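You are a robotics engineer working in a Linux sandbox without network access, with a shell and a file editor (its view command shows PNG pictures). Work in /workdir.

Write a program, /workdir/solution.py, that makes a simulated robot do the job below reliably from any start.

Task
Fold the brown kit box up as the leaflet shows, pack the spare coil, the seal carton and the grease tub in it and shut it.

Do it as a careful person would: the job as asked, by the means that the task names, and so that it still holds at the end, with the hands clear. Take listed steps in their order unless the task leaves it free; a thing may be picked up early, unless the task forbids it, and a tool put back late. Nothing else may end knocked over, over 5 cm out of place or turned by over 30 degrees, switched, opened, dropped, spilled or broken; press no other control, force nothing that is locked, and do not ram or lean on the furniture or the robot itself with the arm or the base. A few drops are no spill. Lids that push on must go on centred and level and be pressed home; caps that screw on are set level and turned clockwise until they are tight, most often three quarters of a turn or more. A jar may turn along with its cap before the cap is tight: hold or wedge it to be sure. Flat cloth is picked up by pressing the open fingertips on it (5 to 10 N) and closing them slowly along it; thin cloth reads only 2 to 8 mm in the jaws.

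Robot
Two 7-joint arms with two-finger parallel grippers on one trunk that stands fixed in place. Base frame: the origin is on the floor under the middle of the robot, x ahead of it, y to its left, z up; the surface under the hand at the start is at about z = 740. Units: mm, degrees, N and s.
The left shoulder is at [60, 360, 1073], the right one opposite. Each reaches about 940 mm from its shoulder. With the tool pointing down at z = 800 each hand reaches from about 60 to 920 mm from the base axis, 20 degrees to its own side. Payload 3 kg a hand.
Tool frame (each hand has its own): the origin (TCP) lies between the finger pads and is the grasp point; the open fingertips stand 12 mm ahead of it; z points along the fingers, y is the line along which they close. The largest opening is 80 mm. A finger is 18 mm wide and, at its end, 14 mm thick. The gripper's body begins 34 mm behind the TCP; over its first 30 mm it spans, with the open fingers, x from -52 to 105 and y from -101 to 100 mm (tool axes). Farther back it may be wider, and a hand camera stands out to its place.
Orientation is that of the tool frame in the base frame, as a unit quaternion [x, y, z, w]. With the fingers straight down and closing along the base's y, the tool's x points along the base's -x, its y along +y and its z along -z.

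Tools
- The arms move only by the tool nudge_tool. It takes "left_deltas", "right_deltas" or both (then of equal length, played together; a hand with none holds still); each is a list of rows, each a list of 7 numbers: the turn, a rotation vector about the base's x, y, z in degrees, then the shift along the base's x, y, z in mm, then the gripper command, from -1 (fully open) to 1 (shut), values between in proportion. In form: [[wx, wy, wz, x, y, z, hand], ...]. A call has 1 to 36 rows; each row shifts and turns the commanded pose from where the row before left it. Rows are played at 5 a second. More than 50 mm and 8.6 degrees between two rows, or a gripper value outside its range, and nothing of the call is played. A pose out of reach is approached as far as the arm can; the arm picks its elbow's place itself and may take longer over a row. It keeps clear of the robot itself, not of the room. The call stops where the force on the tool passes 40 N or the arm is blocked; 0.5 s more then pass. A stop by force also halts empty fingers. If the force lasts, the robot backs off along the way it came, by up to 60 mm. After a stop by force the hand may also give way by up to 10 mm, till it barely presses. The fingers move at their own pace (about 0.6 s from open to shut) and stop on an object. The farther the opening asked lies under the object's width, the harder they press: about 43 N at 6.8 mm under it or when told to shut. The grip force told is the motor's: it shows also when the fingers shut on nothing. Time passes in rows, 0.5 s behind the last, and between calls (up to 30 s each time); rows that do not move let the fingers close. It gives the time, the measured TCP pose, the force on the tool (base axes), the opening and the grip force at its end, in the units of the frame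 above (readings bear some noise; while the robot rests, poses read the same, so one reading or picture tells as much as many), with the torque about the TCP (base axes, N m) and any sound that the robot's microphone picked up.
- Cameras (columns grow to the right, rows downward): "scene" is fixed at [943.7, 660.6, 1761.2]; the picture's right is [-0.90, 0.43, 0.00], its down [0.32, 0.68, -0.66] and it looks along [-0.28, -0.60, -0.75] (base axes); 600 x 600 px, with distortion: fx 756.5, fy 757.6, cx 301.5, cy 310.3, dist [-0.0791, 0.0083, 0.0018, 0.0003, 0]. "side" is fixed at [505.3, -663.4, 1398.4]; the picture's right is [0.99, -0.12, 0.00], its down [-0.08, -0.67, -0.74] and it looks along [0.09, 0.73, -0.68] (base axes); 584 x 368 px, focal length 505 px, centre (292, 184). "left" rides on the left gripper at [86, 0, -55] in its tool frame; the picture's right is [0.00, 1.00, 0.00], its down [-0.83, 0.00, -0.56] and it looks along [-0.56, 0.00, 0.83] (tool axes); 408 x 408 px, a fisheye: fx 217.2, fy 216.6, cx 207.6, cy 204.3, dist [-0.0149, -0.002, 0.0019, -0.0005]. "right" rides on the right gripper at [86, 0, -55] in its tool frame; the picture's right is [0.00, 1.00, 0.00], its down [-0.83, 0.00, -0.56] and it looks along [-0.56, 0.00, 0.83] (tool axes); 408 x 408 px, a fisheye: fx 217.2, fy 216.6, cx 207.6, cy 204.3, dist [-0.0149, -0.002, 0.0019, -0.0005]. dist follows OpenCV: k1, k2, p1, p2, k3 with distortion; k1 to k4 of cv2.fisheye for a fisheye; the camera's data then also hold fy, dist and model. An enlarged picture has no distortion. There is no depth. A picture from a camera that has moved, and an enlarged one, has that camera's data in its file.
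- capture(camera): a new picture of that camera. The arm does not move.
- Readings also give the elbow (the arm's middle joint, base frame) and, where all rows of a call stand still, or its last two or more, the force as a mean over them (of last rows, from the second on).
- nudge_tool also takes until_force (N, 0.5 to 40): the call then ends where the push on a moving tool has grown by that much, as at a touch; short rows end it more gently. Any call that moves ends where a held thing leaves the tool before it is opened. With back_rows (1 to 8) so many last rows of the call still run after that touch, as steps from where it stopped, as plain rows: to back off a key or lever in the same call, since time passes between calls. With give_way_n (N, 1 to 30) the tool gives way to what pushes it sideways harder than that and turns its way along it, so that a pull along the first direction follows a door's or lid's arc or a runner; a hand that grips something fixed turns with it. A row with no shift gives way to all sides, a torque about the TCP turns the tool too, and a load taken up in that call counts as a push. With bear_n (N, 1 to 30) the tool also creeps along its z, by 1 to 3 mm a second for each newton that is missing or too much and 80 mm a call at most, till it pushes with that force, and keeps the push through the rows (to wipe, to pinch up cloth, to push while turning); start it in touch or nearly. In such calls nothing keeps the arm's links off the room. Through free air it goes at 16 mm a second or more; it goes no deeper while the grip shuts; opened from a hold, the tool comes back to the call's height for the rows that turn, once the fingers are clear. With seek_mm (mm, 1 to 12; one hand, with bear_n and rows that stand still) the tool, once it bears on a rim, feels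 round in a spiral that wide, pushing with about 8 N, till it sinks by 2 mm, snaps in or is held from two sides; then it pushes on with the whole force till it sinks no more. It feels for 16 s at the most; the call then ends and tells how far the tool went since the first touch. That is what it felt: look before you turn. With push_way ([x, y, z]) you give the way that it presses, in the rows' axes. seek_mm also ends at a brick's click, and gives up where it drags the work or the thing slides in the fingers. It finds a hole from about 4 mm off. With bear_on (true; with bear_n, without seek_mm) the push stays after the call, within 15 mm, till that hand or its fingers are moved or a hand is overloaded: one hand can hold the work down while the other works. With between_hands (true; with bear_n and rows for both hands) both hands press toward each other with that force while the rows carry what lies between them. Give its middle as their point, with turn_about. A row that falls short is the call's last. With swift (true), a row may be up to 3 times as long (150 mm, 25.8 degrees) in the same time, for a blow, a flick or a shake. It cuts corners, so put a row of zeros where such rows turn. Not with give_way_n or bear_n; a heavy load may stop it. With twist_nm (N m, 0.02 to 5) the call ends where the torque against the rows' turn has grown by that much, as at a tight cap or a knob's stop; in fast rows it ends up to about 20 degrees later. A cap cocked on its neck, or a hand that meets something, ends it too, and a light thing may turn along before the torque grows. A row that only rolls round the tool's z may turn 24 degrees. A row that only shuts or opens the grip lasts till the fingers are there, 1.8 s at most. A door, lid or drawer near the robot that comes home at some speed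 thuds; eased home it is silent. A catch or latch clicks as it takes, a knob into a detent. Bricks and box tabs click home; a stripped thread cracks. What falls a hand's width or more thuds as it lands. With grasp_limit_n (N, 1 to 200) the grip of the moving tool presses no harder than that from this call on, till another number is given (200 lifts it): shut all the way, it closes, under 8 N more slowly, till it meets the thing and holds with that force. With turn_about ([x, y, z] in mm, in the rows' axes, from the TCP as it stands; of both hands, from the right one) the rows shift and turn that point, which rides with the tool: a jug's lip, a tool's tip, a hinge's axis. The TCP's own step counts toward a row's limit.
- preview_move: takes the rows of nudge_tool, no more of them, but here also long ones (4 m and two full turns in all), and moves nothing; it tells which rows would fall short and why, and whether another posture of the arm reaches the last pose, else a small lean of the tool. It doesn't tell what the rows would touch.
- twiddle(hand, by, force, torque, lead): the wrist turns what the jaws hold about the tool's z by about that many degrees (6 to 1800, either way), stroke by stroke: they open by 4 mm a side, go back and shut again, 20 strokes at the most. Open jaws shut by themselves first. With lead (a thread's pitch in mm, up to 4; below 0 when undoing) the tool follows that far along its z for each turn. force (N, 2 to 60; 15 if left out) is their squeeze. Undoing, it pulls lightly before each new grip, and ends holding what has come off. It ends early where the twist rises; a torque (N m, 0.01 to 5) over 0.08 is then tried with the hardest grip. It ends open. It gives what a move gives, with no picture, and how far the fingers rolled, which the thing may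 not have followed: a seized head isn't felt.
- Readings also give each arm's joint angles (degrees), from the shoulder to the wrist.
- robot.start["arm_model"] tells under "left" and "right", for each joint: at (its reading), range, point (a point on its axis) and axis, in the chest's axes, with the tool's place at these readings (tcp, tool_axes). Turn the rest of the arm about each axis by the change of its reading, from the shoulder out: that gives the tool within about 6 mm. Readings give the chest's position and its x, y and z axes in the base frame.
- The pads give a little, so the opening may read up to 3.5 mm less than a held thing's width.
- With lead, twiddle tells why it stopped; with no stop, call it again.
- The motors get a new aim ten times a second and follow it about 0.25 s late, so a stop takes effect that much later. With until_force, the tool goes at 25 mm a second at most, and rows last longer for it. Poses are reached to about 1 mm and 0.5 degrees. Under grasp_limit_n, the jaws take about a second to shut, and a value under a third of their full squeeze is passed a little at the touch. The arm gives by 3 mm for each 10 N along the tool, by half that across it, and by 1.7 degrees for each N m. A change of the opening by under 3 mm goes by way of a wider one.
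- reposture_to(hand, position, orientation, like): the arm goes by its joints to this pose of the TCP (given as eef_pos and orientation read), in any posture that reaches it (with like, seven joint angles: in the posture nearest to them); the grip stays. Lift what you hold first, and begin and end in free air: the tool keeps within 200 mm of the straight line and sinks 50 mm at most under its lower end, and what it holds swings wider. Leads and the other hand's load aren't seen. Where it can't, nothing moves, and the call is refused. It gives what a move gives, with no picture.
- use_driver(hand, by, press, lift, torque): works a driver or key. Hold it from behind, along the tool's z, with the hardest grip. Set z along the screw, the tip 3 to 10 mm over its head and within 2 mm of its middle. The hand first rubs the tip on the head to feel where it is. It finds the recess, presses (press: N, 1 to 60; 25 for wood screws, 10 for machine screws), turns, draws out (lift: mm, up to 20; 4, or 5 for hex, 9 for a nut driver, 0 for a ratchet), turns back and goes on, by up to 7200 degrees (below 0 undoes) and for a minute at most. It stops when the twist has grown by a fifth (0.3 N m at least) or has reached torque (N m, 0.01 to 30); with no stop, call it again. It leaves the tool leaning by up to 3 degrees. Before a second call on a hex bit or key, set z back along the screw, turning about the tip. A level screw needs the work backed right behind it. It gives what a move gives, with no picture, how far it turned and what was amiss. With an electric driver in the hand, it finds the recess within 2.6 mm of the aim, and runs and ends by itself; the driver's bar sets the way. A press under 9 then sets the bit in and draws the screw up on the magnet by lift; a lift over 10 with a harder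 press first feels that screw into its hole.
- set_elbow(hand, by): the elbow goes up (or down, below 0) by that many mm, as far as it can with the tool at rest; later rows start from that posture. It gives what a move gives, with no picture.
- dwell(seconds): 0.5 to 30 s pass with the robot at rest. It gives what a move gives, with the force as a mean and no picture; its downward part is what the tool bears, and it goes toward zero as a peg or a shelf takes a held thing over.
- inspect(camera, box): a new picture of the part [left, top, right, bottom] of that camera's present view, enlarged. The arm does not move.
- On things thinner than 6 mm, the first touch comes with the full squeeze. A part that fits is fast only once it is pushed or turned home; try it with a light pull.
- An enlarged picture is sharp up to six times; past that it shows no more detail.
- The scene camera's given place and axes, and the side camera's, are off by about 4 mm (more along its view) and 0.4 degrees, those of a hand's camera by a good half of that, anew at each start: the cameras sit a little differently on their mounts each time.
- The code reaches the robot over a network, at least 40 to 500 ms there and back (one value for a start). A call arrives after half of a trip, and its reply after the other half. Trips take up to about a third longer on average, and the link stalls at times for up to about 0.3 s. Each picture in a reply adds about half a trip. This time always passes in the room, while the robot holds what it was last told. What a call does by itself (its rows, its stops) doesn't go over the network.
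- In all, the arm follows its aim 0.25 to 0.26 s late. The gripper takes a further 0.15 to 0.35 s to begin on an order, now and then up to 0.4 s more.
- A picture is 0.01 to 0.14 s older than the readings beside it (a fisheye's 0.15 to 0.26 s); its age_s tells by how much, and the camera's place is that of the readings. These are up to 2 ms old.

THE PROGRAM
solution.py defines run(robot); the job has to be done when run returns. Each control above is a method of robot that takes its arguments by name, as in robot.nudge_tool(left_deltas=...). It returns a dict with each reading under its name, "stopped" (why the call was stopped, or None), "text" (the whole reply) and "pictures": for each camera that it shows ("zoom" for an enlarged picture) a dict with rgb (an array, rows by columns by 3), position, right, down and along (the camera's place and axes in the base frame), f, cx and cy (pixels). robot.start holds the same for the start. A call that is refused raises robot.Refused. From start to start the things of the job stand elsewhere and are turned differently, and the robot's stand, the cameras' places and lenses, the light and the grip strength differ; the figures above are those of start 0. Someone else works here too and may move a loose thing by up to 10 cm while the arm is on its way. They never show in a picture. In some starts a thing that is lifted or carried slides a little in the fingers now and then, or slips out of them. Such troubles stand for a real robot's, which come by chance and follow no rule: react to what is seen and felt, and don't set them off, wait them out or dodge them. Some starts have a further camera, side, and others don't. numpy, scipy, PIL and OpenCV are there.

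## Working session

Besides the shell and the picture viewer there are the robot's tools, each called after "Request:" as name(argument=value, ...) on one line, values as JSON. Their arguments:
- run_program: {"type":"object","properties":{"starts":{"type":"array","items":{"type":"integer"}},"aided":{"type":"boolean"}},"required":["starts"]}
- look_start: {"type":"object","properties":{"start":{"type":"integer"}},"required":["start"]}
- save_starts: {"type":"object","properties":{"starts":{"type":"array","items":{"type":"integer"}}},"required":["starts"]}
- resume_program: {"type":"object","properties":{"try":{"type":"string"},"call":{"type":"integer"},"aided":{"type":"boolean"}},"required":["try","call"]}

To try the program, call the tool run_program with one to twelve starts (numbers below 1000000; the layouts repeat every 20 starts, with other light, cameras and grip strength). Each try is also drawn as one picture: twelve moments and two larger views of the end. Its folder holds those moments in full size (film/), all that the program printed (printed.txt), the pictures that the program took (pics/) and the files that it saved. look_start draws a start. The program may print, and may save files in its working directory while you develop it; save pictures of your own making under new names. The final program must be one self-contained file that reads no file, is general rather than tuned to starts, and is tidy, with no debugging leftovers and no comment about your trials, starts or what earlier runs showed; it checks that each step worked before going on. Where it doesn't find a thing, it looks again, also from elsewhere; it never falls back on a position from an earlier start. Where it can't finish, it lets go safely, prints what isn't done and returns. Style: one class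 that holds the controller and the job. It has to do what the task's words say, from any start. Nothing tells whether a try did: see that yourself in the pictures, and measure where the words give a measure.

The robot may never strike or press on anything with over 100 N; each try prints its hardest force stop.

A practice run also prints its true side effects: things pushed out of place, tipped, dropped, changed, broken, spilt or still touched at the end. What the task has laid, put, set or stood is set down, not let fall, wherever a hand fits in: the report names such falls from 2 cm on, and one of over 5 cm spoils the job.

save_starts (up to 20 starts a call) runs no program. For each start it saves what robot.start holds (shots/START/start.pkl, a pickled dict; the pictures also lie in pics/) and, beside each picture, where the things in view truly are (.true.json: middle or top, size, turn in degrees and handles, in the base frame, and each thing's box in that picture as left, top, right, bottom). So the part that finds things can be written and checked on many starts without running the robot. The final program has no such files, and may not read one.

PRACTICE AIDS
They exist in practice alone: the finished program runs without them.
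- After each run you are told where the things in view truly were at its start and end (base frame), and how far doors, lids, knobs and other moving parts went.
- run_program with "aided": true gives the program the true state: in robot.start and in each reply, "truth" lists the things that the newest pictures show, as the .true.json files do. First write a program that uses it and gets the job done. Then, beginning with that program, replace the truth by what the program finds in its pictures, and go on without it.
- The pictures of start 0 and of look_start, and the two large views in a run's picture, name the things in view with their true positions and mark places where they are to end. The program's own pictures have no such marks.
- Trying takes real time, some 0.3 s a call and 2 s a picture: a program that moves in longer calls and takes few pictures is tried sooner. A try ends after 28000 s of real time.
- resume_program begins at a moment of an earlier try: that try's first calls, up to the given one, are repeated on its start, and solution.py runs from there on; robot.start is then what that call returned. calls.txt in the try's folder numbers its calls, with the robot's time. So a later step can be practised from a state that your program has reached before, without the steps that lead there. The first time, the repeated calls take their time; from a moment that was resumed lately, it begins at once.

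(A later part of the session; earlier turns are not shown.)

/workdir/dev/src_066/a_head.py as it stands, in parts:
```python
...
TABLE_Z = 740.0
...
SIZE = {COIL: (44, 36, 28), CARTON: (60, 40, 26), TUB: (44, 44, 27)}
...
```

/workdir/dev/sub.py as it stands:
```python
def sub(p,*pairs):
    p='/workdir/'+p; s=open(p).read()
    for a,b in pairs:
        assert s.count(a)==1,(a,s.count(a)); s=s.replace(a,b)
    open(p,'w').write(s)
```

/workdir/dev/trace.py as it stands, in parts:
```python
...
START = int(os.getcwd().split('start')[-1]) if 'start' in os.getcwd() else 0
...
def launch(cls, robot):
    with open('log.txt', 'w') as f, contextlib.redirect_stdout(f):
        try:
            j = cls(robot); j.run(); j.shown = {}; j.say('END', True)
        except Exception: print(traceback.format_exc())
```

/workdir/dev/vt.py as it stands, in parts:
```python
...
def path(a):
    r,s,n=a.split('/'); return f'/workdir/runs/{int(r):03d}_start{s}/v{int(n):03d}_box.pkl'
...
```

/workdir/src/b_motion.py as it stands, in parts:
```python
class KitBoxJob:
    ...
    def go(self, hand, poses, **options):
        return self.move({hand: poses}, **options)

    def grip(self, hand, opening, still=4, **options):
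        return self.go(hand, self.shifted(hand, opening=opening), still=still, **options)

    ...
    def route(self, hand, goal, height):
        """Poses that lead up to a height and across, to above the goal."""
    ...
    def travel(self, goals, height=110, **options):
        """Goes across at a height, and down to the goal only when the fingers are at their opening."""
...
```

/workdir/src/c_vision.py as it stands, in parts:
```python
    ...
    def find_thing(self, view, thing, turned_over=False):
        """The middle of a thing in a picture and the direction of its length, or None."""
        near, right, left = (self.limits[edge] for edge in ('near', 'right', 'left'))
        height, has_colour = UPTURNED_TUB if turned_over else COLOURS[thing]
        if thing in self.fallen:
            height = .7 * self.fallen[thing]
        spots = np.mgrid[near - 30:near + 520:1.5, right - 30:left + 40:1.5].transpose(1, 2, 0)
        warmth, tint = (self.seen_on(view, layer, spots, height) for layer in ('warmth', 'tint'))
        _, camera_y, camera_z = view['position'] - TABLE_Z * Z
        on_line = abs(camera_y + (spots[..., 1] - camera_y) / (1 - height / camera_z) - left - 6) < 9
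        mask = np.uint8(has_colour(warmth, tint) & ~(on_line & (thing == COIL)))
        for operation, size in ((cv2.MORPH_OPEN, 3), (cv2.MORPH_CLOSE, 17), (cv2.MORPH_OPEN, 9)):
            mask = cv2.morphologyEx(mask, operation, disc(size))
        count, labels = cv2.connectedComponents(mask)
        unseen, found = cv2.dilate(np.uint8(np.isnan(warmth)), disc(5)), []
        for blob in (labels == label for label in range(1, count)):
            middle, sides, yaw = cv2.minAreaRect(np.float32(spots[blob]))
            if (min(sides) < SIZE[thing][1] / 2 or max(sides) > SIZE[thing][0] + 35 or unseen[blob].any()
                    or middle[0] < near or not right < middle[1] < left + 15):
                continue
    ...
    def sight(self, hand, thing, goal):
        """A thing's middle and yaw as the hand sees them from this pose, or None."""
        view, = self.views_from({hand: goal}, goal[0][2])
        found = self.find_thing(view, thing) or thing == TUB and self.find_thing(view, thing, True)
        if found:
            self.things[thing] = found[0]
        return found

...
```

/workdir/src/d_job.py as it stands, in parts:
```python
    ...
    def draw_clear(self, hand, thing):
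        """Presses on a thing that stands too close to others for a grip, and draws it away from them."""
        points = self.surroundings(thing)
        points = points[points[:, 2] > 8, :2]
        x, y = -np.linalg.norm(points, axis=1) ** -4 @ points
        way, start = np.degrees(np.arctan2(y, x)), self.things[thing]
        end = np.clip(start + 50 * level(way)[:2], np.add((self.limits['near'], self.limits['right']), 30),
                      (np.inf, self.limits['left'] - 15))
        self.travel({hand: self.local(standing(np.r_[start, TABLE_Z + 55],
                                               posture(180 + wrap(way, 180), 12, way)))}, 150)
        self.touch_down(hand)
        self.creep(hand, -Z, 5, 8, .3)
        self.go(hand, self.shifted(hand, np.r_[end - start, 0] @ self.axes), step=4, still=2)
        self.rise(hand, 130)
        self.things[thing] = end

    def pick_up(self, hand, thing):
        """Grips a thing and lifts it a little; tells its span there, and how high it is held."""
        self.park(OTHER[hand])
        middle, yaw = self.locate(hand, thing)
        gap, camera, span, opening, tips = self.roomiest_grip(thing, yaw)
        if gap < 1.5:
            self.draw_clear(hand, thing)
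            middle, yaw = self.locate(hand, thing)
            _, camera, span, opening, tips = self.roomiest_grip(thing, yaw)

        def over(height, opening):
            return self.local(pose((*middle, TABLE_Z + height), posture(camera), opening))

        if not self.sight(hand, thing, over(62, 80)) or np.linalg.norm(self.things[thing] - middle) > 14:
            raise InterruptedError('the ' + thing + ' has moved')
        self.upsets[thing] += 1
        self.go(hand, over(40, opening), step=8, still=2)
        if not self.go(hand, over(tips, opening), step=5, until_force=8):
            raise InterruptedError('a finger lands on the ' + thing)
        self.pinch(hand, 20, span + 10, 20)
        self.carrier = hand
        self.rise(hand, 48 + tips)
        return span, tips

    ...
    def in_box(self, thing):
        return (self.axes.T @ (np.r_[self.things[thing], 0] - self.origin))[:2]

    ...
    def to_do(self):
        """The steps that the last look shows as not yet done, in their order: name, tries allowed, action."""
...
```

View /tmp/m.png

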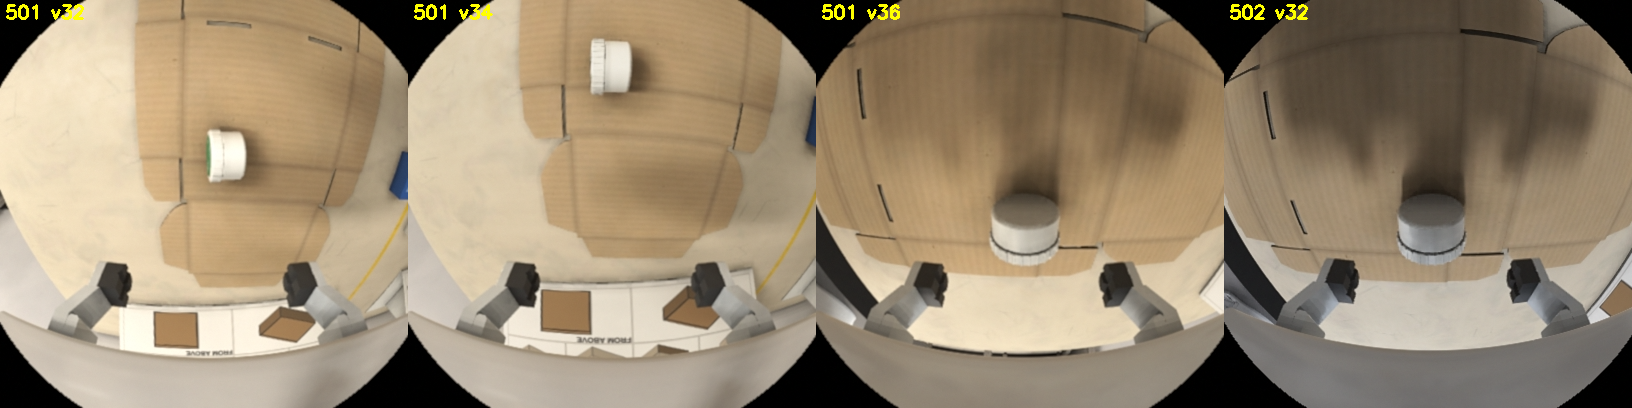

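```bash
cd /workdir && python3 - <<'E'
import sys
sys.path.insert(0,'dev')
from sub import sub
sub('src/d_job.py',
("""        if not self.sight(hand, thing, over(62, 80)) or np.linalg.norm(self.things[thing] - middle) > 14:
            raise InterruptedError('the ' + thing + ' has moved')
        self.upsets[thing] += 1
        self.go(hand, over(40, opening), step=8, still=2)
""","""        if thing in self.fallen:
            self.travel({hand: over(75, opening)}, 75)
        elif self.sight(hand, thing, over(62, 80)) and np.linalg.norm(self.things[thing] - middle) < 14:
            self.go(hand, over(40, opening), step=8, still=2)
        else:
            raise InterruptedError('the ' + thing + ' has moved')
        self.upsets[thing] += 1
"""),
("np.r_[start, TABLE_Z + 55]","np.r_[start, TABLE_Z + 75]"))
E
cat > dev/e7.py <<'E'
class T7(Trace):
    most_fails = 60
    drops = Counter(); rng = np.random.default_rng(START)
    def tr(s, thing):
        t = s.T.get(thing); return t and ((s.axes.T @ (np.array(t['centre']) - s.origin)).round().tolist(), round(t['yaw']), round(t['tilt']))
    def carry(s, hand, thing, route, height=0):
        if len(route) == 3 and not height and s.drops[thing] < 1 + (thing == list(SIZE)[START % 3]):
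            s.drops[thing] += 1
            super().carry(hand, thing, route[:2])
            p, R, _ = route[2]; p = p.copy(); p[1] = np.sign(route[1][0][1]) * s.rng.uniform(68, 94)
            super().carry(hand, thing, [(p, R, 0)])
            s.grip(hand, 80); s.carrier = None; print('DROP', thing, p.round())
            raise InterruptedError('injected')
        super().carry(hand, thing, route, height)
    def attempt(s, action):
        name = next(s.to_do())[0]; super().attempt(action)
        for thing in SIZE:
            if thing in name: print('   NOW', thing, s.tr(thing), s.in_box(thing).round(), s.upsets[thing])
def run(robot): launch(T7, robot)
E
dev/build.sh dev/e7.py && echo built
```

```text
built
```

Request:
run_program(starts=[510,512,513,514,515,516,517,518], aided=true)

```text
start 510: the program ran to its end; ended at 2280 s after 1493 calls; force stops 0; side effects: grease tub was let fall 4 cm into its place; picture: runs/069_start510/film.png
truly, at the start (base frame, mm): brown kit box middle [515.0, -59.0, 741.0], turned -95.0 degrees; spare coil middle [565.0, 164.0, 754.0], turned -142.0 degrees; brown kit box inside top [517.0, -60.0, 743.0], turned -95.0 degrees; seal carton middle [715.0, 163.0, 753.0], turned 172.0 degrees; grease tub middle [574.0, -288.0, 754.0], turned 76.0 degrees; sprue bush middle [628.0, 307.0, 761.0], turned -90.0 degrees; lifting eye middle [688.0, 307.0, 773.0], turned -90.0 degrees; locating ring middle [538.0, 302.0, 745.0], turned 90.0 degrees; guide pillar middle [628.0, 367.0, 761.0], turned -90.0 degrees; return spring middle [688.0, 367.0, 769.0], turned -90.0 degrees; brown kit box right side middle [506.0, -162.0, 741.0], turned to 0.0 degrees (shut 90.0, open 0.0); core insert middle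 [538.0, 365.0, 751.0], turned -90.0 degrees; pin holder middle [658.0, 367.0, 754.0], turned -90.0 degrees; brown kit box right front ear middle [414.0, -154.0, 741.0], turned to -0.0 degrees (shut 90.0, open 0.0); brown kit box right back ear middle [596.0, -169.0, 741.0], turned to 0.0 degrees (shut 90.0, open 0.0); guide pillar middle [628.0, 427.0, 761.0], turned -90.0 degrees
truly, at the end (base frame, mm): brown kit box middle [449.0, -10.0, 741.0], turned -91.0 degrees; spare coil middle [492.0, 23.0, 757.0], turned -91.0 degrees; brown kit box inside top [451.0, -10.0, 743.0], turned -91.0 degrees; seal carton middle [426.0, -10.0, 756.0], turned 89.0 degrees; grease tub middle [479.0, -37.0, 756.0], turned -67.0 degrees; brown kit box right lid wing middle [452.0, -86.0, 767.0], turned to 93.5 degrees (shut 90.0, open 0.0); brown kit box right side middle [447.0, -91.0, 763.0], turned to 91.2 degrees (shut 90.0, open 0.0); brown kit box right back ear middle [514.0, -68.0, 762.0], turned to 89.4 degrees (shut 90.0, open 0.0); brown kit box lid middle [456.0, -11.0, 783.0], turned to 94.0 degrees (shut 90.0, open 0.0); brown kit box right front ear middle [382.0, -63.0, 762.0], turned to 89.6 degrees (shut 90.0, open 0.0); brown kit box back wall middle [519.0, -12.0, 763.0], turned to 87.1 degrees (shut 90.0, open 0.0); spacer block middle [443.0, 357.0, 757.0], turned -90.0 degrees; locating ring middle [538.0, 302.0, 745.0], turned 90.0 degrees; brown kit box wall top middle [383.0, -9.0, 785.0], turned to 85.9 degrees (shut 90.0, open 0.0); core insert middle [538.0, 365.0, 751.0], turned -90.0 degrees; brown kit box lid flap middle [391.0, -9.0, 765.0], turned to 85.5 degrees (shut 90.0, open 0.0)
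truly, parts that move: brown kit box right side turns from 90 (shut) to 0 (open) degrees: 0 at the start, 0 to 155.9 on the way, 91.2 at the end; brown kit box right front ear turns from 90 (shut) to 0 (open) degrees: -0 at the start, -63.2 to 147.1 on the way, 89.6 at the end; brown kit box right back ear turns from 90 (shut) to 0 (open) degrees: 0 at the start, -63.2 to 152.7 on the way, 89.4 at the end; brown kit box front wall turns from 90 (shut) to 0 (open) degrees: -0 at the start, -0.1 to 90.6 on the way, 89.3 at the end; brown kit box left front ear turns from 90 (shut) to 0 (open) degrees: -0 at the start, -59.3 to 150.5 on the way, 89.5 at the end; brown kit box left side turns from 90 (shut) to 0 (open) degrees: 0 at the start, 0 to 154.7 on the way, 89.8 at the end; brown kit box wall top turns from 90 (shut) to 0 (open) degrees: -0 at the start, -0.6 to 97.9 on the way, 85.9 at the end; brown kit box left back ear turns from 90 (shut) to 0 (open) degrees: 0 at the start, -59.2 to 150.7 on the way, 89.3 at the end

start 512: the program ran to its end; ended at 859 s after 540 calls; force stops 0; side effects: none; picture: runs/069_start512/film.png
truly, at the start (base frame, mm): brown kit box middle [478.0, 80.0, 741.0], turned -84.0 degrees; spare coil middle [373.0, 263.0, 754.0], turned -15.0 degrees; brown kit box inside top [480.0, 80.0, 743.0], turned -84.0 degrees; seal carton middle [573.0, 278.0, 753.0], turned -39.0 degrees; grease tub middle [412.0, -257.0, 754.0], turned -128.0 degrees; sprue bush middle [528.0, 357.0, 761.0], turned -90.0 degrees; lifting eye middle [588.0, 357.0, 773.0], turned -90.0 degrees; guide pillar middle [528.0, 417.0, 761.0], turned -90.0 degrees; return spring middle [588.0, 417.0, 769.0], turned -90.0 degrees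; pin holder middle [558.0, 417.0, 754.0], turned -90.0 degrees; locating ring middle [438.0, 352.0, 745.0], turned 90.0 degrees; guide pillar middle [528.0, 477.0, 761.0], turned -90.0 degrees; core insert middle [438.0, 415.0, 751.0], turned -90.0 degrees; return spring middle [588.0, 477.0, 769.0], turned -90.0 degrees; brown kit box right side middle [488.0, -22.0, 741.0], turned to 0.0 degrees (shut 90.0, open 0.0); brown kit box right front ear middle [396.0, -32.0, 741.0], turned to -0.0 degrees (shut 90.0, open 0.0)
truly, at the end (base frame, mm): brown kit box middle [450.0, -46.0, 742.0], turned -85.0 degrees; spare coil middle [373.0, 263.0, 754.0], turned -15.0 degrees; brown kit box inside top [451.0, -46.0, 743.0], turned -85.0 degrees; seal carton middle [573.0, 278.0, 753.0], turned -39.0 degrees; grease tub middle [412.0, -257.0, 754.0], turned -128.0 degrees; sprue bush middle [528.0, 357.0, 761.0], turned -90.0 degrees; lifting eye middle [588.0, 357.0, 773.0], turned -90.0 degrees; locating ring middle [438.0, 352.0, 745.0], turned 90.0 degrees; brown kit box right side middle [456.0, -130.0, 763.0], turned to 81.3 degrees (shut 90.0, open 0.0); return spring middle [588.0, 417.0, 769.0], turned -90.0 degrees; brown kit box right front ear middle [370.0, -152.0, 760.0], turned to -33.7 degrees (shut 90.0, open 0.0); pin holder middle [558.0, 417.0, 754.0], turned -90.0 degrees; brown kit box right back ear middle [530.0, -102.0, 766.0], turned to 66.2 degrees (shut 90.0, open 0.0); spacer block middle [343.0, 407.0, 757.0], turned -90.0 degrees; brown kit box right lid wing middle [636.0, -125.0, 742.0], turned to 0.3 degrees (shut 90.0, open 0.0); brown kit box left side middle [443.0, 38.0, 763.0], turned to 82.8 degrees (shut 90.0, open 0.0)
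truly, parts that move: brown kit box right side turns from 90 (shut) to 0 (open) degrees: 0 at the start, 0 to 156 on the way, 81.3 at the end; brown kit box right front ear turns from 90 (shut) to 0 (open) degrees: -0 at the start, -63.6 to 0.1 on the way, -33.7 at the end; brown kit box left side turns from 90 (shut) to 0 (open) degrees: 0 at the start, 0 to 158.1 on the way, 82.8 at the end; brown kit box left back ear turns from 90 (shut) to 0 (open) degrees: 0 at the start, -70.4 to 156 on the way, 90.6 at the end; brown kit box left front ear turns from 90 (shut) to 0 (open) degrees: -0 at the start, -62.7 to 157.9 on the way, 90.8 at the end; brown kit box back wall turns from 90 (shut) to 0 (open) degrees: -0 at the start, -4.2 to 0.8 on the way, -0.1 at the end; brown kit box front wall turns from 90 (shut) to 0 (open) degrees: -0 at the start, -0.1 to 2.1 on the way, 0 at the end; brown kit box left lid wing turns from 90 (shut) to 0 (open) degrees: 0 at the start, 0 to 0.1 on the way, 0.1 at the end

start 513: the program ran to its end; ended at 2629 s after 1567 calls; force stops 0; side effects: grease tub was let fall 3 cm into its place; picture: runs/069_start513/film.png
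truly, at the start (base frame, mm): brown kit box middle [588.0, -136.0, 741.0], turned -88.0 degrees; spare coil middle [616.0, 134.0, 754.0], turned 9.0 degrees; brown kit box inside top [590.0, -136.0, 743.0], turned -88.0 degrees; seal carton middle [493.0, 162.0, 753.0], turned 170.0 degrees; grease tub middle [653.0, -320.0, 754.0], turned -125.0 degrees; locating ring middle [588.0, 252.0, 745.0], turned 90.0 degrees; sprue bush middle [678.0, 257.0, 761.0], turned -90.0 degrees; spacer block middle [493.0, 307.0, 757.0], turned -90.0 degrees; core insert middle [588.0, 315.0, 751.0], turned -90.0 degrees; guide pillar middle [678.0, 317.0, 761.0], turned -90.0 degrees; lifting eye middle [738.0, 257.0, 773.0], turned -90.0 degrees; spacer block middle [493.0, 377.0, 757.0], turned -90.0 degrees; core insert middle [588.0, 377.0, 751.0], turned -90.0 degrees; pin holder middle [708.0, 317.0, 754.0], turned -90.0 degrees; return spring middle [738.0, 317.0, 769.0], turned -90.0 degrees; guide pillar middle [678.0, 377.0, 761.0], turned -90.0 degrees
truly, at the end (base frame, mm): brown kit box middle [495.0, -60.0, 741.0], turned -90.0 degrees; spare coil middle [535.0, -26.0, 757.0], turned -91.0 degrees; brown kit box inside top [497.0, -60.0, 743.0], turned -90.0 degrees; seal carton middle [471.0, -58.0, 756.0], turned -91.0 degrees; grease tub middle [526.0, -90.0, 756.0], turned 130.0 degrees; brown kit box left lid wing middle [500.0, 17.0, 767.0], turned to 89.7 degrees (shut 90.0, open 0.0); brown kit box right lid wing middle [500.0, -136.0, 767.0], turned to 94.7 degrees (shut 90.0, open 0.0); brown kit box left side middle [496.0, 22.0, 763.0], turned to 89.5 degrees (shut 90.0, open 0.0); brown kit box right side middle [495.0, -142.0, 763.0], turned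 to 90.0 degrees (shut 90.0, open 0.0); brown kit box left back ear middle [562.0, -3.0, 763.0], turned to 89.3 degrees (shut 90.0, open 0.0); brown kit box right back ear middle [561.0, -117.0, 763.0], turned to 89.3 degrees (shut 90.0, open 0.0); brown kit box lid middle [502.0, -60.0, 783.0], turned to 94.1 degrees (shut 90.0, open 0.0); brown kit box left front ear middle [430.0, -5.0, 763.0], turned to 89.5 degrees (shut 90.0, open 0.0); brown kit box right front ear middle [429.0, -114.0, 763.0], turned to 89.5 degrees (shut 90.0, open 0.0); locating ring middle [588.0, 252.0, 745.0], turned 90.0 degrees; brown kit box back wall middle [566.0, -60.0, 763.0], turned to 87.1 degrees (shut 90.0, open 0.0)
truly, parts that move: brown kit box right front ear turns from 90 (shut) to 0 (open) degrees: -0 at the start, -64.1 to 149.4 on the way, 89.5 at the end; brown kit box wall top turns from 90 (shut) to 0 (open) degrees: -0 at the start, -0.1 to 98.3 on the way, 83 at the end; brown kit box front wall turns from 90 (shut) to 0 (open) degrees: -0 at the start, -0.1 to 90.6 on the way, 89.3 at the end; brown kit box inner wall turns from 90 (shut) to 0 (open) degrees: 0 at the start, -1.5 to 109.8 on the way, 96 at the end; brown kit box right side turns from 90 (shut) to 0 (open) degrees: 0 at the start, 0 to 156.3 on the way, 90 at the end; brown kit box left front ear turns from 90 (shut) to 0 (open) degrees: -0 at the start, -63.6 to 151.2 on the way, 89.5 at the end; brown kit box right back ear turns from 90 (shut) to 0 (open) degrees: 0 at the start, -64.7 to 149.9 on the way, 89.3 at the end; brown kit box left back ear turns from 90 (shut) to 0 (open) degrees: 0 at the start, -63.8 to 151.6 on the way, 89.3 at the end

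start 514: the program ran to its end; ended at 2168 s after 1277 calls; force stops 2, the hardest at 40 N; side effects: grease tub was let fall 3 cm into its place; picture: runs/069_start514/film.png
truly, at the start (base frame, mm): brown kit box middle [589.0, 61.0, 741.0], turned -110.0 degrees; spare coil middle [456.0, 232.0, 754.0], turned -113.0 degrees; brown kit box inside top [591.0, 60.0, 743.0], turned -110.0 degrees; seal carton middle [533.0, 322.0, 753.0], turned -36.0 degrees; grease tub middle [526.0, -262.0, 754.0], turned 34.0 degrees; brown kit box left front ear middle [538.0, 189.0, 741.0], turned to -0.0 degrees (shut 90.0, open 0.0); locating ring middle [538.0, 402.0, 745.0], turned 90.0 degrees; brown kit box right side middle [553.0, -36.0, 741.0], turned to 0.0 degrees (shut 90.0, open 0.0); spacer block middle [443.0, 457.0, 757.0], turned -90.0 degrees; brown kit box right front ear middle [466.0, -4.0, 741.0], turned to -0.0 degrees (shut 90.0, open 0.0); brown kit box inner wall middle [458.0, 109.0, 741.0], turned to 0.0 degrees (shut 90.0, open 0.0); brown kit box right back ear middle [638.0, -67.0, 741.0], turned to 0.0 degrees (shut 90.0, open 0.0); brown kit box wall top middle [481.0, 101.0, 741.0], turned to -0.0 degrees (shut 90.0, open 0.0); sprue bush middle [628.0, 407.0, 761.0], turned -90.0 degrees; core insert middle [538.0, 465.0, 751.0], turned -90.0 degrees; brown kit box front wall middle [504.0, 92.0, 741.0], turned to -0.0 degrees (shut 90.0, open 0.0)
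truly, at the end (base frame, mm): spare coil middle [491.0, 16.0, 757.0], turned -88.0 degrees; brown kit box inside top [450.0, -19.0, 743.0], turned -89.0 degrees; seal carton middle [424.0, -19.0, 756.0], turned 92.0 degrees; grease tub middle [479.0, -47.0, 756.0], turned -21.0 degrees; brown kit box right lid wing middle [454.0, -95.0, 767.0], turned to 96.5 degrees (shut 90.0, open 0.0); brown kit box right side middle [450.0, -101.0, 763.0], turned to 89.6 degrees (shut 90.0, open 0.0); brown kit box right back ear middle [515.0, -76.0, 763.0], turned to 89.3 degrees (shut 90.0, open 0.0); brown kit box lid middle [456.0, -19.0, 783.0], turned to 94.2 degrees (shut 90.0, open 0.0); brown kit box right front ear middle [383.0, -75.0, 763.0], turned to 89.5 degrees (shut 90.0, open 0.0); brown kit box back wall middle [519.0, -19.0, 763.0], turned to 87.2 degrees (shut 90.0, open 0.0); brown kit box wall top middle [383.0, -20.0, 785.0], turned to 82.3 degrees (shut 90.0, open 0.0); brown kit box lid flap middle [391.0, -20.0, 764.0], turned to 85.4 degrees (shut 90.0, open 0.0); brown kit box inner wall middle [387.0, -20.0, 764.0], turned to 96.7 degrees (shut 90.0, open 0.0); brown kit box front wall middle [379.0, -20.0, 763.0], turned to 89.4 degrees (shut 90.0, open 0.0); locating ring middle [538.0, 402.0, 745.0], turned 90.0 degrees; brown kit box left back ear middle [514.0, 38.0, 763.0], turned to 89.3 degrees (shut 90.0, open 0.0)
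truly, parts that move: brown kit box left front ear turns from 90 (shut) to 0 (open) degrees: -0 at the start, -54.4 to 148.6 on the way, 89.5 at the end; brown kit box right side turns from 90 (shut) to 0 (open) degrees: 0 at the start, 0 to 153.7 on the way, 89.6 at the end; brown kit box right front ear turns from 90 (shut) to 0 (open) degrees: -0 at the start, -56 to 144.9 on the way, 89.5 at the end; brown kit box inner wall turns from 90 (shut) to 0 (open) degrees: 0 at the start, -1.6 to 108.7 on the way, 96.7 at the end; brown kit box right back ear turns from 90 (shut) to 0 (open) degrees: 0 at the start, -56 to 153 on the way, 89.3 at the end; brown kit box wall top turns from 90 (shut) to 0 (open) degrees: -0 at the start, -0.3 to 97.8 on the way, 82.3 at the end; brown kit box front wall turns from 90 (shut) to 0 (open) degrees: -0 at the start, -0.1 to 90.6 on the way, 89.4 at the end; brown kit box left side turns from 90 (shut) to 0 (open) degrees: 0 at the start, 0 to 153.2 on the way, 89.6 at the end

start 515: the program ran to its end; ended at 2212 s after 1320 calls; force stops 0; side effects: none; picture: runs/069_start515/film.png
truly, at the start (base frame, mm): brown kit box middle [464.0, -97.0, 741.0], turned -78.0 degrees; spare coil middle [431.0, 193.0, 754.0], turned 3.0 degrees; brown kit box inside top [466.0, -96.0, 743.0], turned -78.0 degrees; seal carton middle [602.0, 189.0, 753.0], turned 127.0 degrees; grease tub middle [601.0, -243.0, 754.0], turned 30.0 degrees; sprue bush middle [578.0, 307.0, 761.0], turned -90.0 degrees; lifting eye middle [638.0, 307.0, 773.0], turned -90.0 degrees; locating ring middle [488.0, 302.0, 745.0], turned 90.0 degrees; guide pillar middle [578.0, 367.0, 761.0], turned -90.0 degrees; core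 insert middle [488.0, 365.0, 751.0], turned -90.0 degrees; brown kit box right side middle [485.0, -197.0, 741.0], turned to 0.0 degrees (shut 90.0, open 0.0); brown kit box left back ear middle [531.0, 23.0, 741.0], turned to 0.0 degrees (shut 90.0, open 0.0); return spring middle [638.0, 367.0, 769.0], turned -90.0 degrees; brown kit box right back ear middle [573.0, -178.0, 741.0], turned to 0.0 degrees (shut 90.0, open 0.0); pin holder middle [608.0, 367.0, 754.0], turned -90.0 degrees; brown kit box left lid wing middle [620.0, 32.0, 741.0], turned to 0.0 degrees (shut 90.0, open 0.0)
truly, at the end (base frame, mm): brown kit box middle [433.0, -24.0, 741.0], turned -88.0 degrees; spare coil middle [468.0, 8.0, 757.0], turned -176.0 degrees; brown kit box inside top [434.0, -24.0, 743.0], turned -88.0 degrees; seal carton middle [409.0, -25.0, 756.0], turned 92.0 degrees; grease tub middle [467.0, -222.0, 753.0], turned -12.0 degrees; sprue bush middle [578.0, 307.0, 761.0], turned -90.0 degrees; locating ring middle [488.0, 302.0, 745.0], turned 90.0 degrees; core insert middle [488.0, 365.0, 751.0], turned -90.0 degrees; spacer block middle [393.0, 357.0, 757.0], turned -90.0 degrees; guide pillar middle [578.0, 367.0, 761.0], turned -90.0 degrees; lifting eye middle [638.0, 307.0, 773.0], turned -90.0 degrees; brown kit box right lid wing middle [582.0, -95.0, 820.0], turned to 94.9 degrees (shut 90.0, open 0.0); core insert middle [488.0, 427.0, 751.0], turned -90.0 degrees; return spring middle [638.0, 367.0, 769.0], turned -90.0 degrees; pin holder middle [608.0, 367.0, 754.0], turned -90.0 degrees; brown kit box right side middle [435.0, -105.0, 763.0], turned to 89.8 degrees (shut 90.0, open 0.0)
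truly, parts that move: brown kit box right side turns from 90 (shut) to 0 (open) degrees: 0 at the start, 0 to 155.3 on the way, 89.8 at the end; brown kit box left back ear turns from 90 (shut) to 0 (open) degrees: 0 at the start, -63.5 to 154.3 on the way, 88 at the end; brown kit box right back ear turns from 90 (shut) to 0 (open) degrees: 0 at the start, -61.2 to 152.6 on the way, 87.1 at the end; brown kit box left lid wing turns from 90 (shut) to 0 (open) degrees: 0 at the start, -0.1 to 160.5 on the way, 90.7 at the end; brown kit box right front ear turns from 90 (shut) to 0 (open) degrees: -0 at the start, -61.2 to 149 on the way, 89.5 at the end; brown kit box front wall turns from 90 (shut) to 0 (open) degrees: -0 at the start, -0.1 to 90.6 on the way, 89.4 at the end; brown kit box back wall turns from 90 (shut) to 0 (open) degrees: -0 at the start, -2.6 to 83.4 on the way, 37.2 at the end; brown kit box wall top turns from 90 (shut) to 0 (open) degrees: -0 at the start, -0.1 to 97.9 on the way, 82.5 at the end

start 516: the program ran to its end; ended at 2992 s after 1693 calls; force stops 0; side effects: none; picture: runs/069_start516/film.png
truly, at the start (base frame, mm): brown kit box middle [399.0, -71.0, 741.0], turned -125.0 degrees; spare coil middle [670.0, 158.0, 754.0], turned -61.0 degrees; brown kit box inside top [400.0, -72.0, 743.0], turned -125.0 degrees; seal carton middle [581.0, 73.0, 753.0], turned 7.0 degrees; grease tub middle [550.0, -340.0, 754.0], turned 68.0 degrees; sprue bush middle [528.0, 307.0, 761.0], turned -90.0 degrees; lifting eye middle [588.0, 307.0, 773.0], turned -90.0 degrees; brown kit box left side middle [458.0, 14.0, 741.0], turned to 0.0 degrees (shut 90.0, open 0.0); brown kit box left front ear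 middle [382.0, 67.0, 741.0], turned to -0.0 degrees (shut 90.0, open 0.0); brown kit box left back ear middle [532.0, -38.0, 741.0], turned to 0.0 degrees (shut 90.0, open 0.0); locating ring middle [438.0, 302.0, 745.0], turned 90.0 degrees; brown kit box right lid wing middle [492.0, -250.0, 741.0], turned to 0.0 degrees (shut 90.0, open 0.0); brown kit box right back ear middle [414.0, -207.0, 741.0], turned to 0.0 degrees (shut 90.0, open 0.0); guide pillar middle [528.0, 367.0, 761.0], turned -90.0 degrees; return spring middle [588.0, 367.0, 769.0], turned -90.0 degrees; brown kit box lid middle [543.0, -172.0, 741.0], turned to -0.0 degrees (shut 90.0, open 0.0)
truly, at the end (base frame, mm): brown kit box middle [431.0, -8.0, 741.0], turned -90.0 degrees; spare coil middle [478.0, 30.0, 761.0], turned -174.0 degrees; brown kit box inside top [433.0, -8.0, 743.0], turned -90.0 degrees; seal carton middle [409.0, -7.0, 756.0], turned 90.0 degrees; grease tub middle [492.0, -166.0, 753.0], turned -120.0 degrees; sprue bush middle [528.0, 307.0, 761.0], turned -90.0 degrees; lifting eye middle [588.0, 307.0, 773.0], turned -90.0 degrees; locating ring middle [438.0, 302.0, 745.0], turned 90.0 degrees; guide pillar middle [528.0, 367.0, 761.0], turned -90.0 degrees; core insert middle [438.0, 365.0, 751.0], turned -90.0 degrees; return spring middle [588.0, 367.0, 769.0], turned -90.0 degrees; pin holder middle [558.0, 367.0, 754.0], turned -90.0 degrees; brown kit box right lid wing middle [579.0, -83.0, 820.0], turned to 96.2 degrees (shut 90.0, open 0.0); spacer block middle [343.0, 357.0, 757.0], turned -90.0 degrees; return spring middle [588.0, 427.0, 769.0], turned -90.0 degrees; brown kit box left lid wing middle [579.0, 68.0, 820.0], turned to 91.5 degrees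 (shut 90.0, open 0.0)
truly, parts that move: brown kit box left side turns from 90 (shut) to 0 (open) degrees: 0 at the start, 0 to 155.6 on the way, 88.9 at the end; brown kit box left front ear turns from 90 (shut) to 0 (open) degrees: -0 at the start, -62.2 to 149.4 on the way, 89.5 at the end; brown kit box left back ear turns from 90 (shut) to 0 (open) degrees: 0 at the start, -62.2 to 152.8 on the way, 83.8 at the end; brown kit box right lid wing turns from 90 (shut) to 0 (open) degrees: 0 at the start, -0.1 to 162.8 on the way, 96.2 at the end; brown kit box right back ear turns from 90 (shut) to 0 (open) degrees: 0 at the start, -65.7 to 150.9 on the way, 86.5 at the end; brown kit box lid turns from 90 (shut) to 0 (open) degrees: -0 at the start, -0.3 to 1.2 on the way, -0.2 at the end; brown kit box back wall turns from 90 (shut) to 0 (open) degrees: -0 at the start, -3.1 to 83.1 on the way, 36.9 at the end; brown kit box lid flap turns from 90 (shut) to 0 (open) degrees: 0 at the start, 0 to 104.1 on the way, 60.2 at the end

start 517: the program ran to its end; ended at 1765 s after 1324 calls; force stops 0; side effects: seal carton was let fall 2 cm into its place; picture: runs/069_start517/film.png
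truly, at the start (base frame, mm): brown kit box middle [480.0, -23.0, 741.0], turned -87.0 degrees; spare coil middle [395.0, 175.0, 754.0], turned 60.0 degrees; brown kit box inside top [481.0, -23.0, 743.0], turned -87.0 degrees; seal carton middle [680.0, 170.0, 753.0], turned 151.0 degrees; grease tub middle [609.0, -229.0, 754.0], turned -6.0 degrees; sprue bush middle [578.0, 357.0, 761.0], turned -90.0 degrees; lifting eye middle [638.0, 357.0, 773.0], turned -90.0 degrees; locating ring middle [488.0, 352.0, 745.0], turned 90.0 degrees; guide pillar middle [578.0, 417.0, 761.0], turned -90.0 degrees; core insert middle [488.0, 415.0, 751.0], turned -90.0 degrees; return spring middle [638.0, 417.0, 769.0], turned -90.0 degrees; pin holder middle [608.0, 417.0, 754.0], turned -90.0 degrees; spacer block middle [393.0, 407.0, 757.0], turned -90.0 degrees; brown kit box right lid wing middle [664.0, -105.0, 741.0], turned to 0.0 degrees (shut 90.0, open 0.0); brown kit box right back ear middle [576.0, -120.0, 741.0], turned to 0.0 degrees (shut 90.0, open 0.0); guide pillar middle [578.0, 477.0, 761.0], turned -90.0 degrees
truly, at the end (base frame, mm): brown kit box middle [423.0, 0.0, 741.0], turned -90.0 degrees; spare coil middle [465.0, 34.0, 757.0], turned -88.0 degrees; brown kit box inside top [425.0, 0.0, 743.0], turned -90.0 degrees; seal carton middle [403.0, 16.0, 756.0], turned 108.0 degrees; grease tub middle [399.0, -39.0, 756.0], turned 26.0 degrees; brown kit box right lid wing middle [428.0, -75.0, 767.0], turned to 94.2 degrees (shut 90.0, open 0.0); brown kit box right side middle [423.0, -81.0, 763.0], turned to 89.7 degrees (shut 90.0, open 0.0); brown kit box right back ear middle [489.0, -57.0, 763.0], turned to 89.3 degrees (shut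 90.0, open 0.0); brown kit box lid middle [430.0, 0.0, 783.0], turned to 94.1 degrees (shut 90.0, open 0.0); brown kit box right front ear middle [357.0, -54.0, 763.0], turned to 89.5 degrees (shut 90.0, open 0.0); brown kit box back wall middle [493.0, 0.0, 763.0], turned to 87.1 degrees (shut 90.0, open 0.0); brown kit box wall top middle [357.0, 1.0, 785.0], turned to 82.8 degrees (shut 90.0, open 0.0); locating ring middle [488.0, 352.0, 745.0], turned 90.0 degrees; sprue bush middle [578.0, 357.0, 761.0], turned -90.0 degrees; brown kit box lid flap middle [365.0, 1.0, 765.0], turned to 85.4 degrees (shut 90.0, open 0.0); brown kit box inner wall middle [361.0, 1.0, 764.0], turned to 96.2 degrees (shut 90.0, open 0.0)
truly, parts that move: brown kit box right lid wing turns from 90 (shut) to 0 (open) degrees: 0 at the start, 0 to 161.5 on the way, 94.2 at the end; brown kit box right back ear turns from 90 (shut) to 0 (open) degrees: 0 at the start, -58.2 to 154.1 on the way, 89.3 at the end; brown kit box right side turns from 90 (shut) to 0 (open) degrees: 0 at the start, 0 to 154.4 on the way, 89.7 at the end; brown kit box right front ear turns from 90 (shut) to 0 (open) degrees: -0 at the start, -58.3 to 147.7 on the way, 89.5 at the end; brown kit box left side turns from 90 (shut) to 0 (open) degrees: 0 at the start, 0 to 153.6 on the way, 89.6 at the end; brown kit box left back ear turns from 90 (shut) to 0 (open) degrees: 0 at the start, -55.6 to 152 on the way, 89.3 at the end; brown kit box left front ear turns from 90 (shut) to 0 (open) degrees: -0 at the start, -55.7 to 148.4 on the way, 89.5 at the end; brown kit box front wall turns from 90 (shut) to 0 (open) degrees: -0 at the start, -0.1 to 90.6 on the way, 89.4 at the end

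start 518: the program ran to its end; ended at 2462 s after 1592 calls; force stops 0; side effects: grease tub was let fall 4 cm into its place; picture: runs/069_start518/film.png
truly, at the start (base frame, mm): brown kit box middle [707.0, -101.0, 741.0], turned 87.0 degrees; spare coil middle [563.0, 164.0, 754.0], turned -12.0 degrees; brown kit box inside top [705.0, -101.0, 743.0], turned 87.0 degrees; seal carton middle [679.0, 138.0, 753.0], turned 109.0 degrees; grease tub middle [618.0, -287.0, 754.0], turned 105.0 degrees; brown kit box left lid wing middle [524.0, -186.0, 741.0], turned to 0.0 degrees (shut 90.0, open 0.0); sprue bush middle [678.0, 307.0, 761.0], turned -90.0 degrees; lifting eye middle [738.0, 307.0, 773.0], turned -90.0 degrees; brown kit box left back ear middle [613.0, -199.0, 741.0], turned to 0.0 degrees (shut 90.0, open 0.0); locating ring middle [588.0, 302.0, 745.0], turned 90.0 degrees; brown kit box lid flap middle [450.0, -89.0, 741.0], turned to 0.0 degrees (shut 90.0, open 0.0); brown kit box lid middle [531.0, -93.0, 741.0], turned to 0.0 degrees (shut 90.0, open 0.0); guide pillar middle [678.0, 367.0, 761.0], turned -90.0 degrees; return spring middle [738.0, 367.0, 769.0], turned -90.0 degrees; core insert middle [588.0, 365.0, 751.0], turned -90.0 degrees; pin holder middle [708.0, 367.0, 754.0], turned -90.0 degrees
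truly, at the end (base frame, mm): brown kit box middle [493.0, -9.0, 741.0], turned -90.0 degrees; spare coil middle [521.0, 27.0, 761.0], turned 7.0 degrees; brown kit box inside top [494.0, -9.0, 743.0], turned -90.0 degrees; seal carton middle [471.0, -9.0, 756.0], turned 90.0 degrees; grease tub middle [520.0, -38.0, 756.0], turned 0.0 degrees; brown kit box right lid wing middle [497.0, -85.0, 767.0], turned to 93.1 degrees (shut 90.0, open 0.0); brown kit box right side middle [493.0, -90.0, 763.0], turned to 89.5 degrees (shut 90.0, open 0.0); brown kit box right back ear middle [559.0, -66.0, 763.0], turned to 89.3 degrees (shut 90.0, open 0.0); brown kit box lid middle [500.0, -9.0, 783.0], turned to 93.9 degrees (shut 90.0, open 0.0); brown kit box right front ear middle [427.0, -63.0, 763.0], turned to 89.5 degrees (shut 90.0, open 0.0); spacer block middle [493.0, 357.0, 757.0], turned -90.0 degrees; brown kit box back wall middle [563.0, -9.0, 763.0], turned to 87.1 degrees (shut 90.0, open 0.0); brown kit box wall top middle [427.0, -9.0, 785.0], turned to 82.2 degrees (shut 90.0, open 0.0); brown kit box lid flap middle [435.0, -9.0, 765.0], turned to 85.6 degrees (shut 90.0, open 0.0); locating ring middle [588.0, 302.0, 745.0], turned 90.0 degrees; brown kit box inner wall middle [431.0, -9.0, 764.0], turned to 96.8 degrees (shut 90.0, open 0.0)
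truly, parts that move: brown kit box left lid wing turns from 90 (shut) to 0 (open) degrees: 0 at the start, -0.1 to 161.6 on the way, 91.5 at the end; brown kit box left back ear turns from 90 (shut) to 0 (open) degrees: 0 at the start, -60.5 to 152 on the way, 89.3 at the end; brown kit box lid flap turns from 90 (shut) to 0 (open) degrees: 0 at the start, 0 to 106.5 on the way, 85.6 at the end; brown kit box lid turns from 90 (shut) to 0 (open) degrees: 0 at the start, -0.4 to 93.9 on the way, 93.9 at the end; brown kit box back wall turns from 90 (shut) to 0 (open) degrees: -0 at the start, -2.8 to 90.6 on the way, 87.1 at the end; brown kit box right lid wing turns from 90 (shut) to 0 (open) degrees: 0 at the start, 0 to 159.2 on the way, 93.1 at the end; brown kit box left side turns from 90 (shut) to 0 (open) degrees: 0 at the start, 0 to 155.1 on the way, 89.8 at the end; brown kit box right back ear turns from 90 (shut) to 0 (open) degrees: 0 at the start, -51 to 147.3 on the way, 89.3 at the end
```

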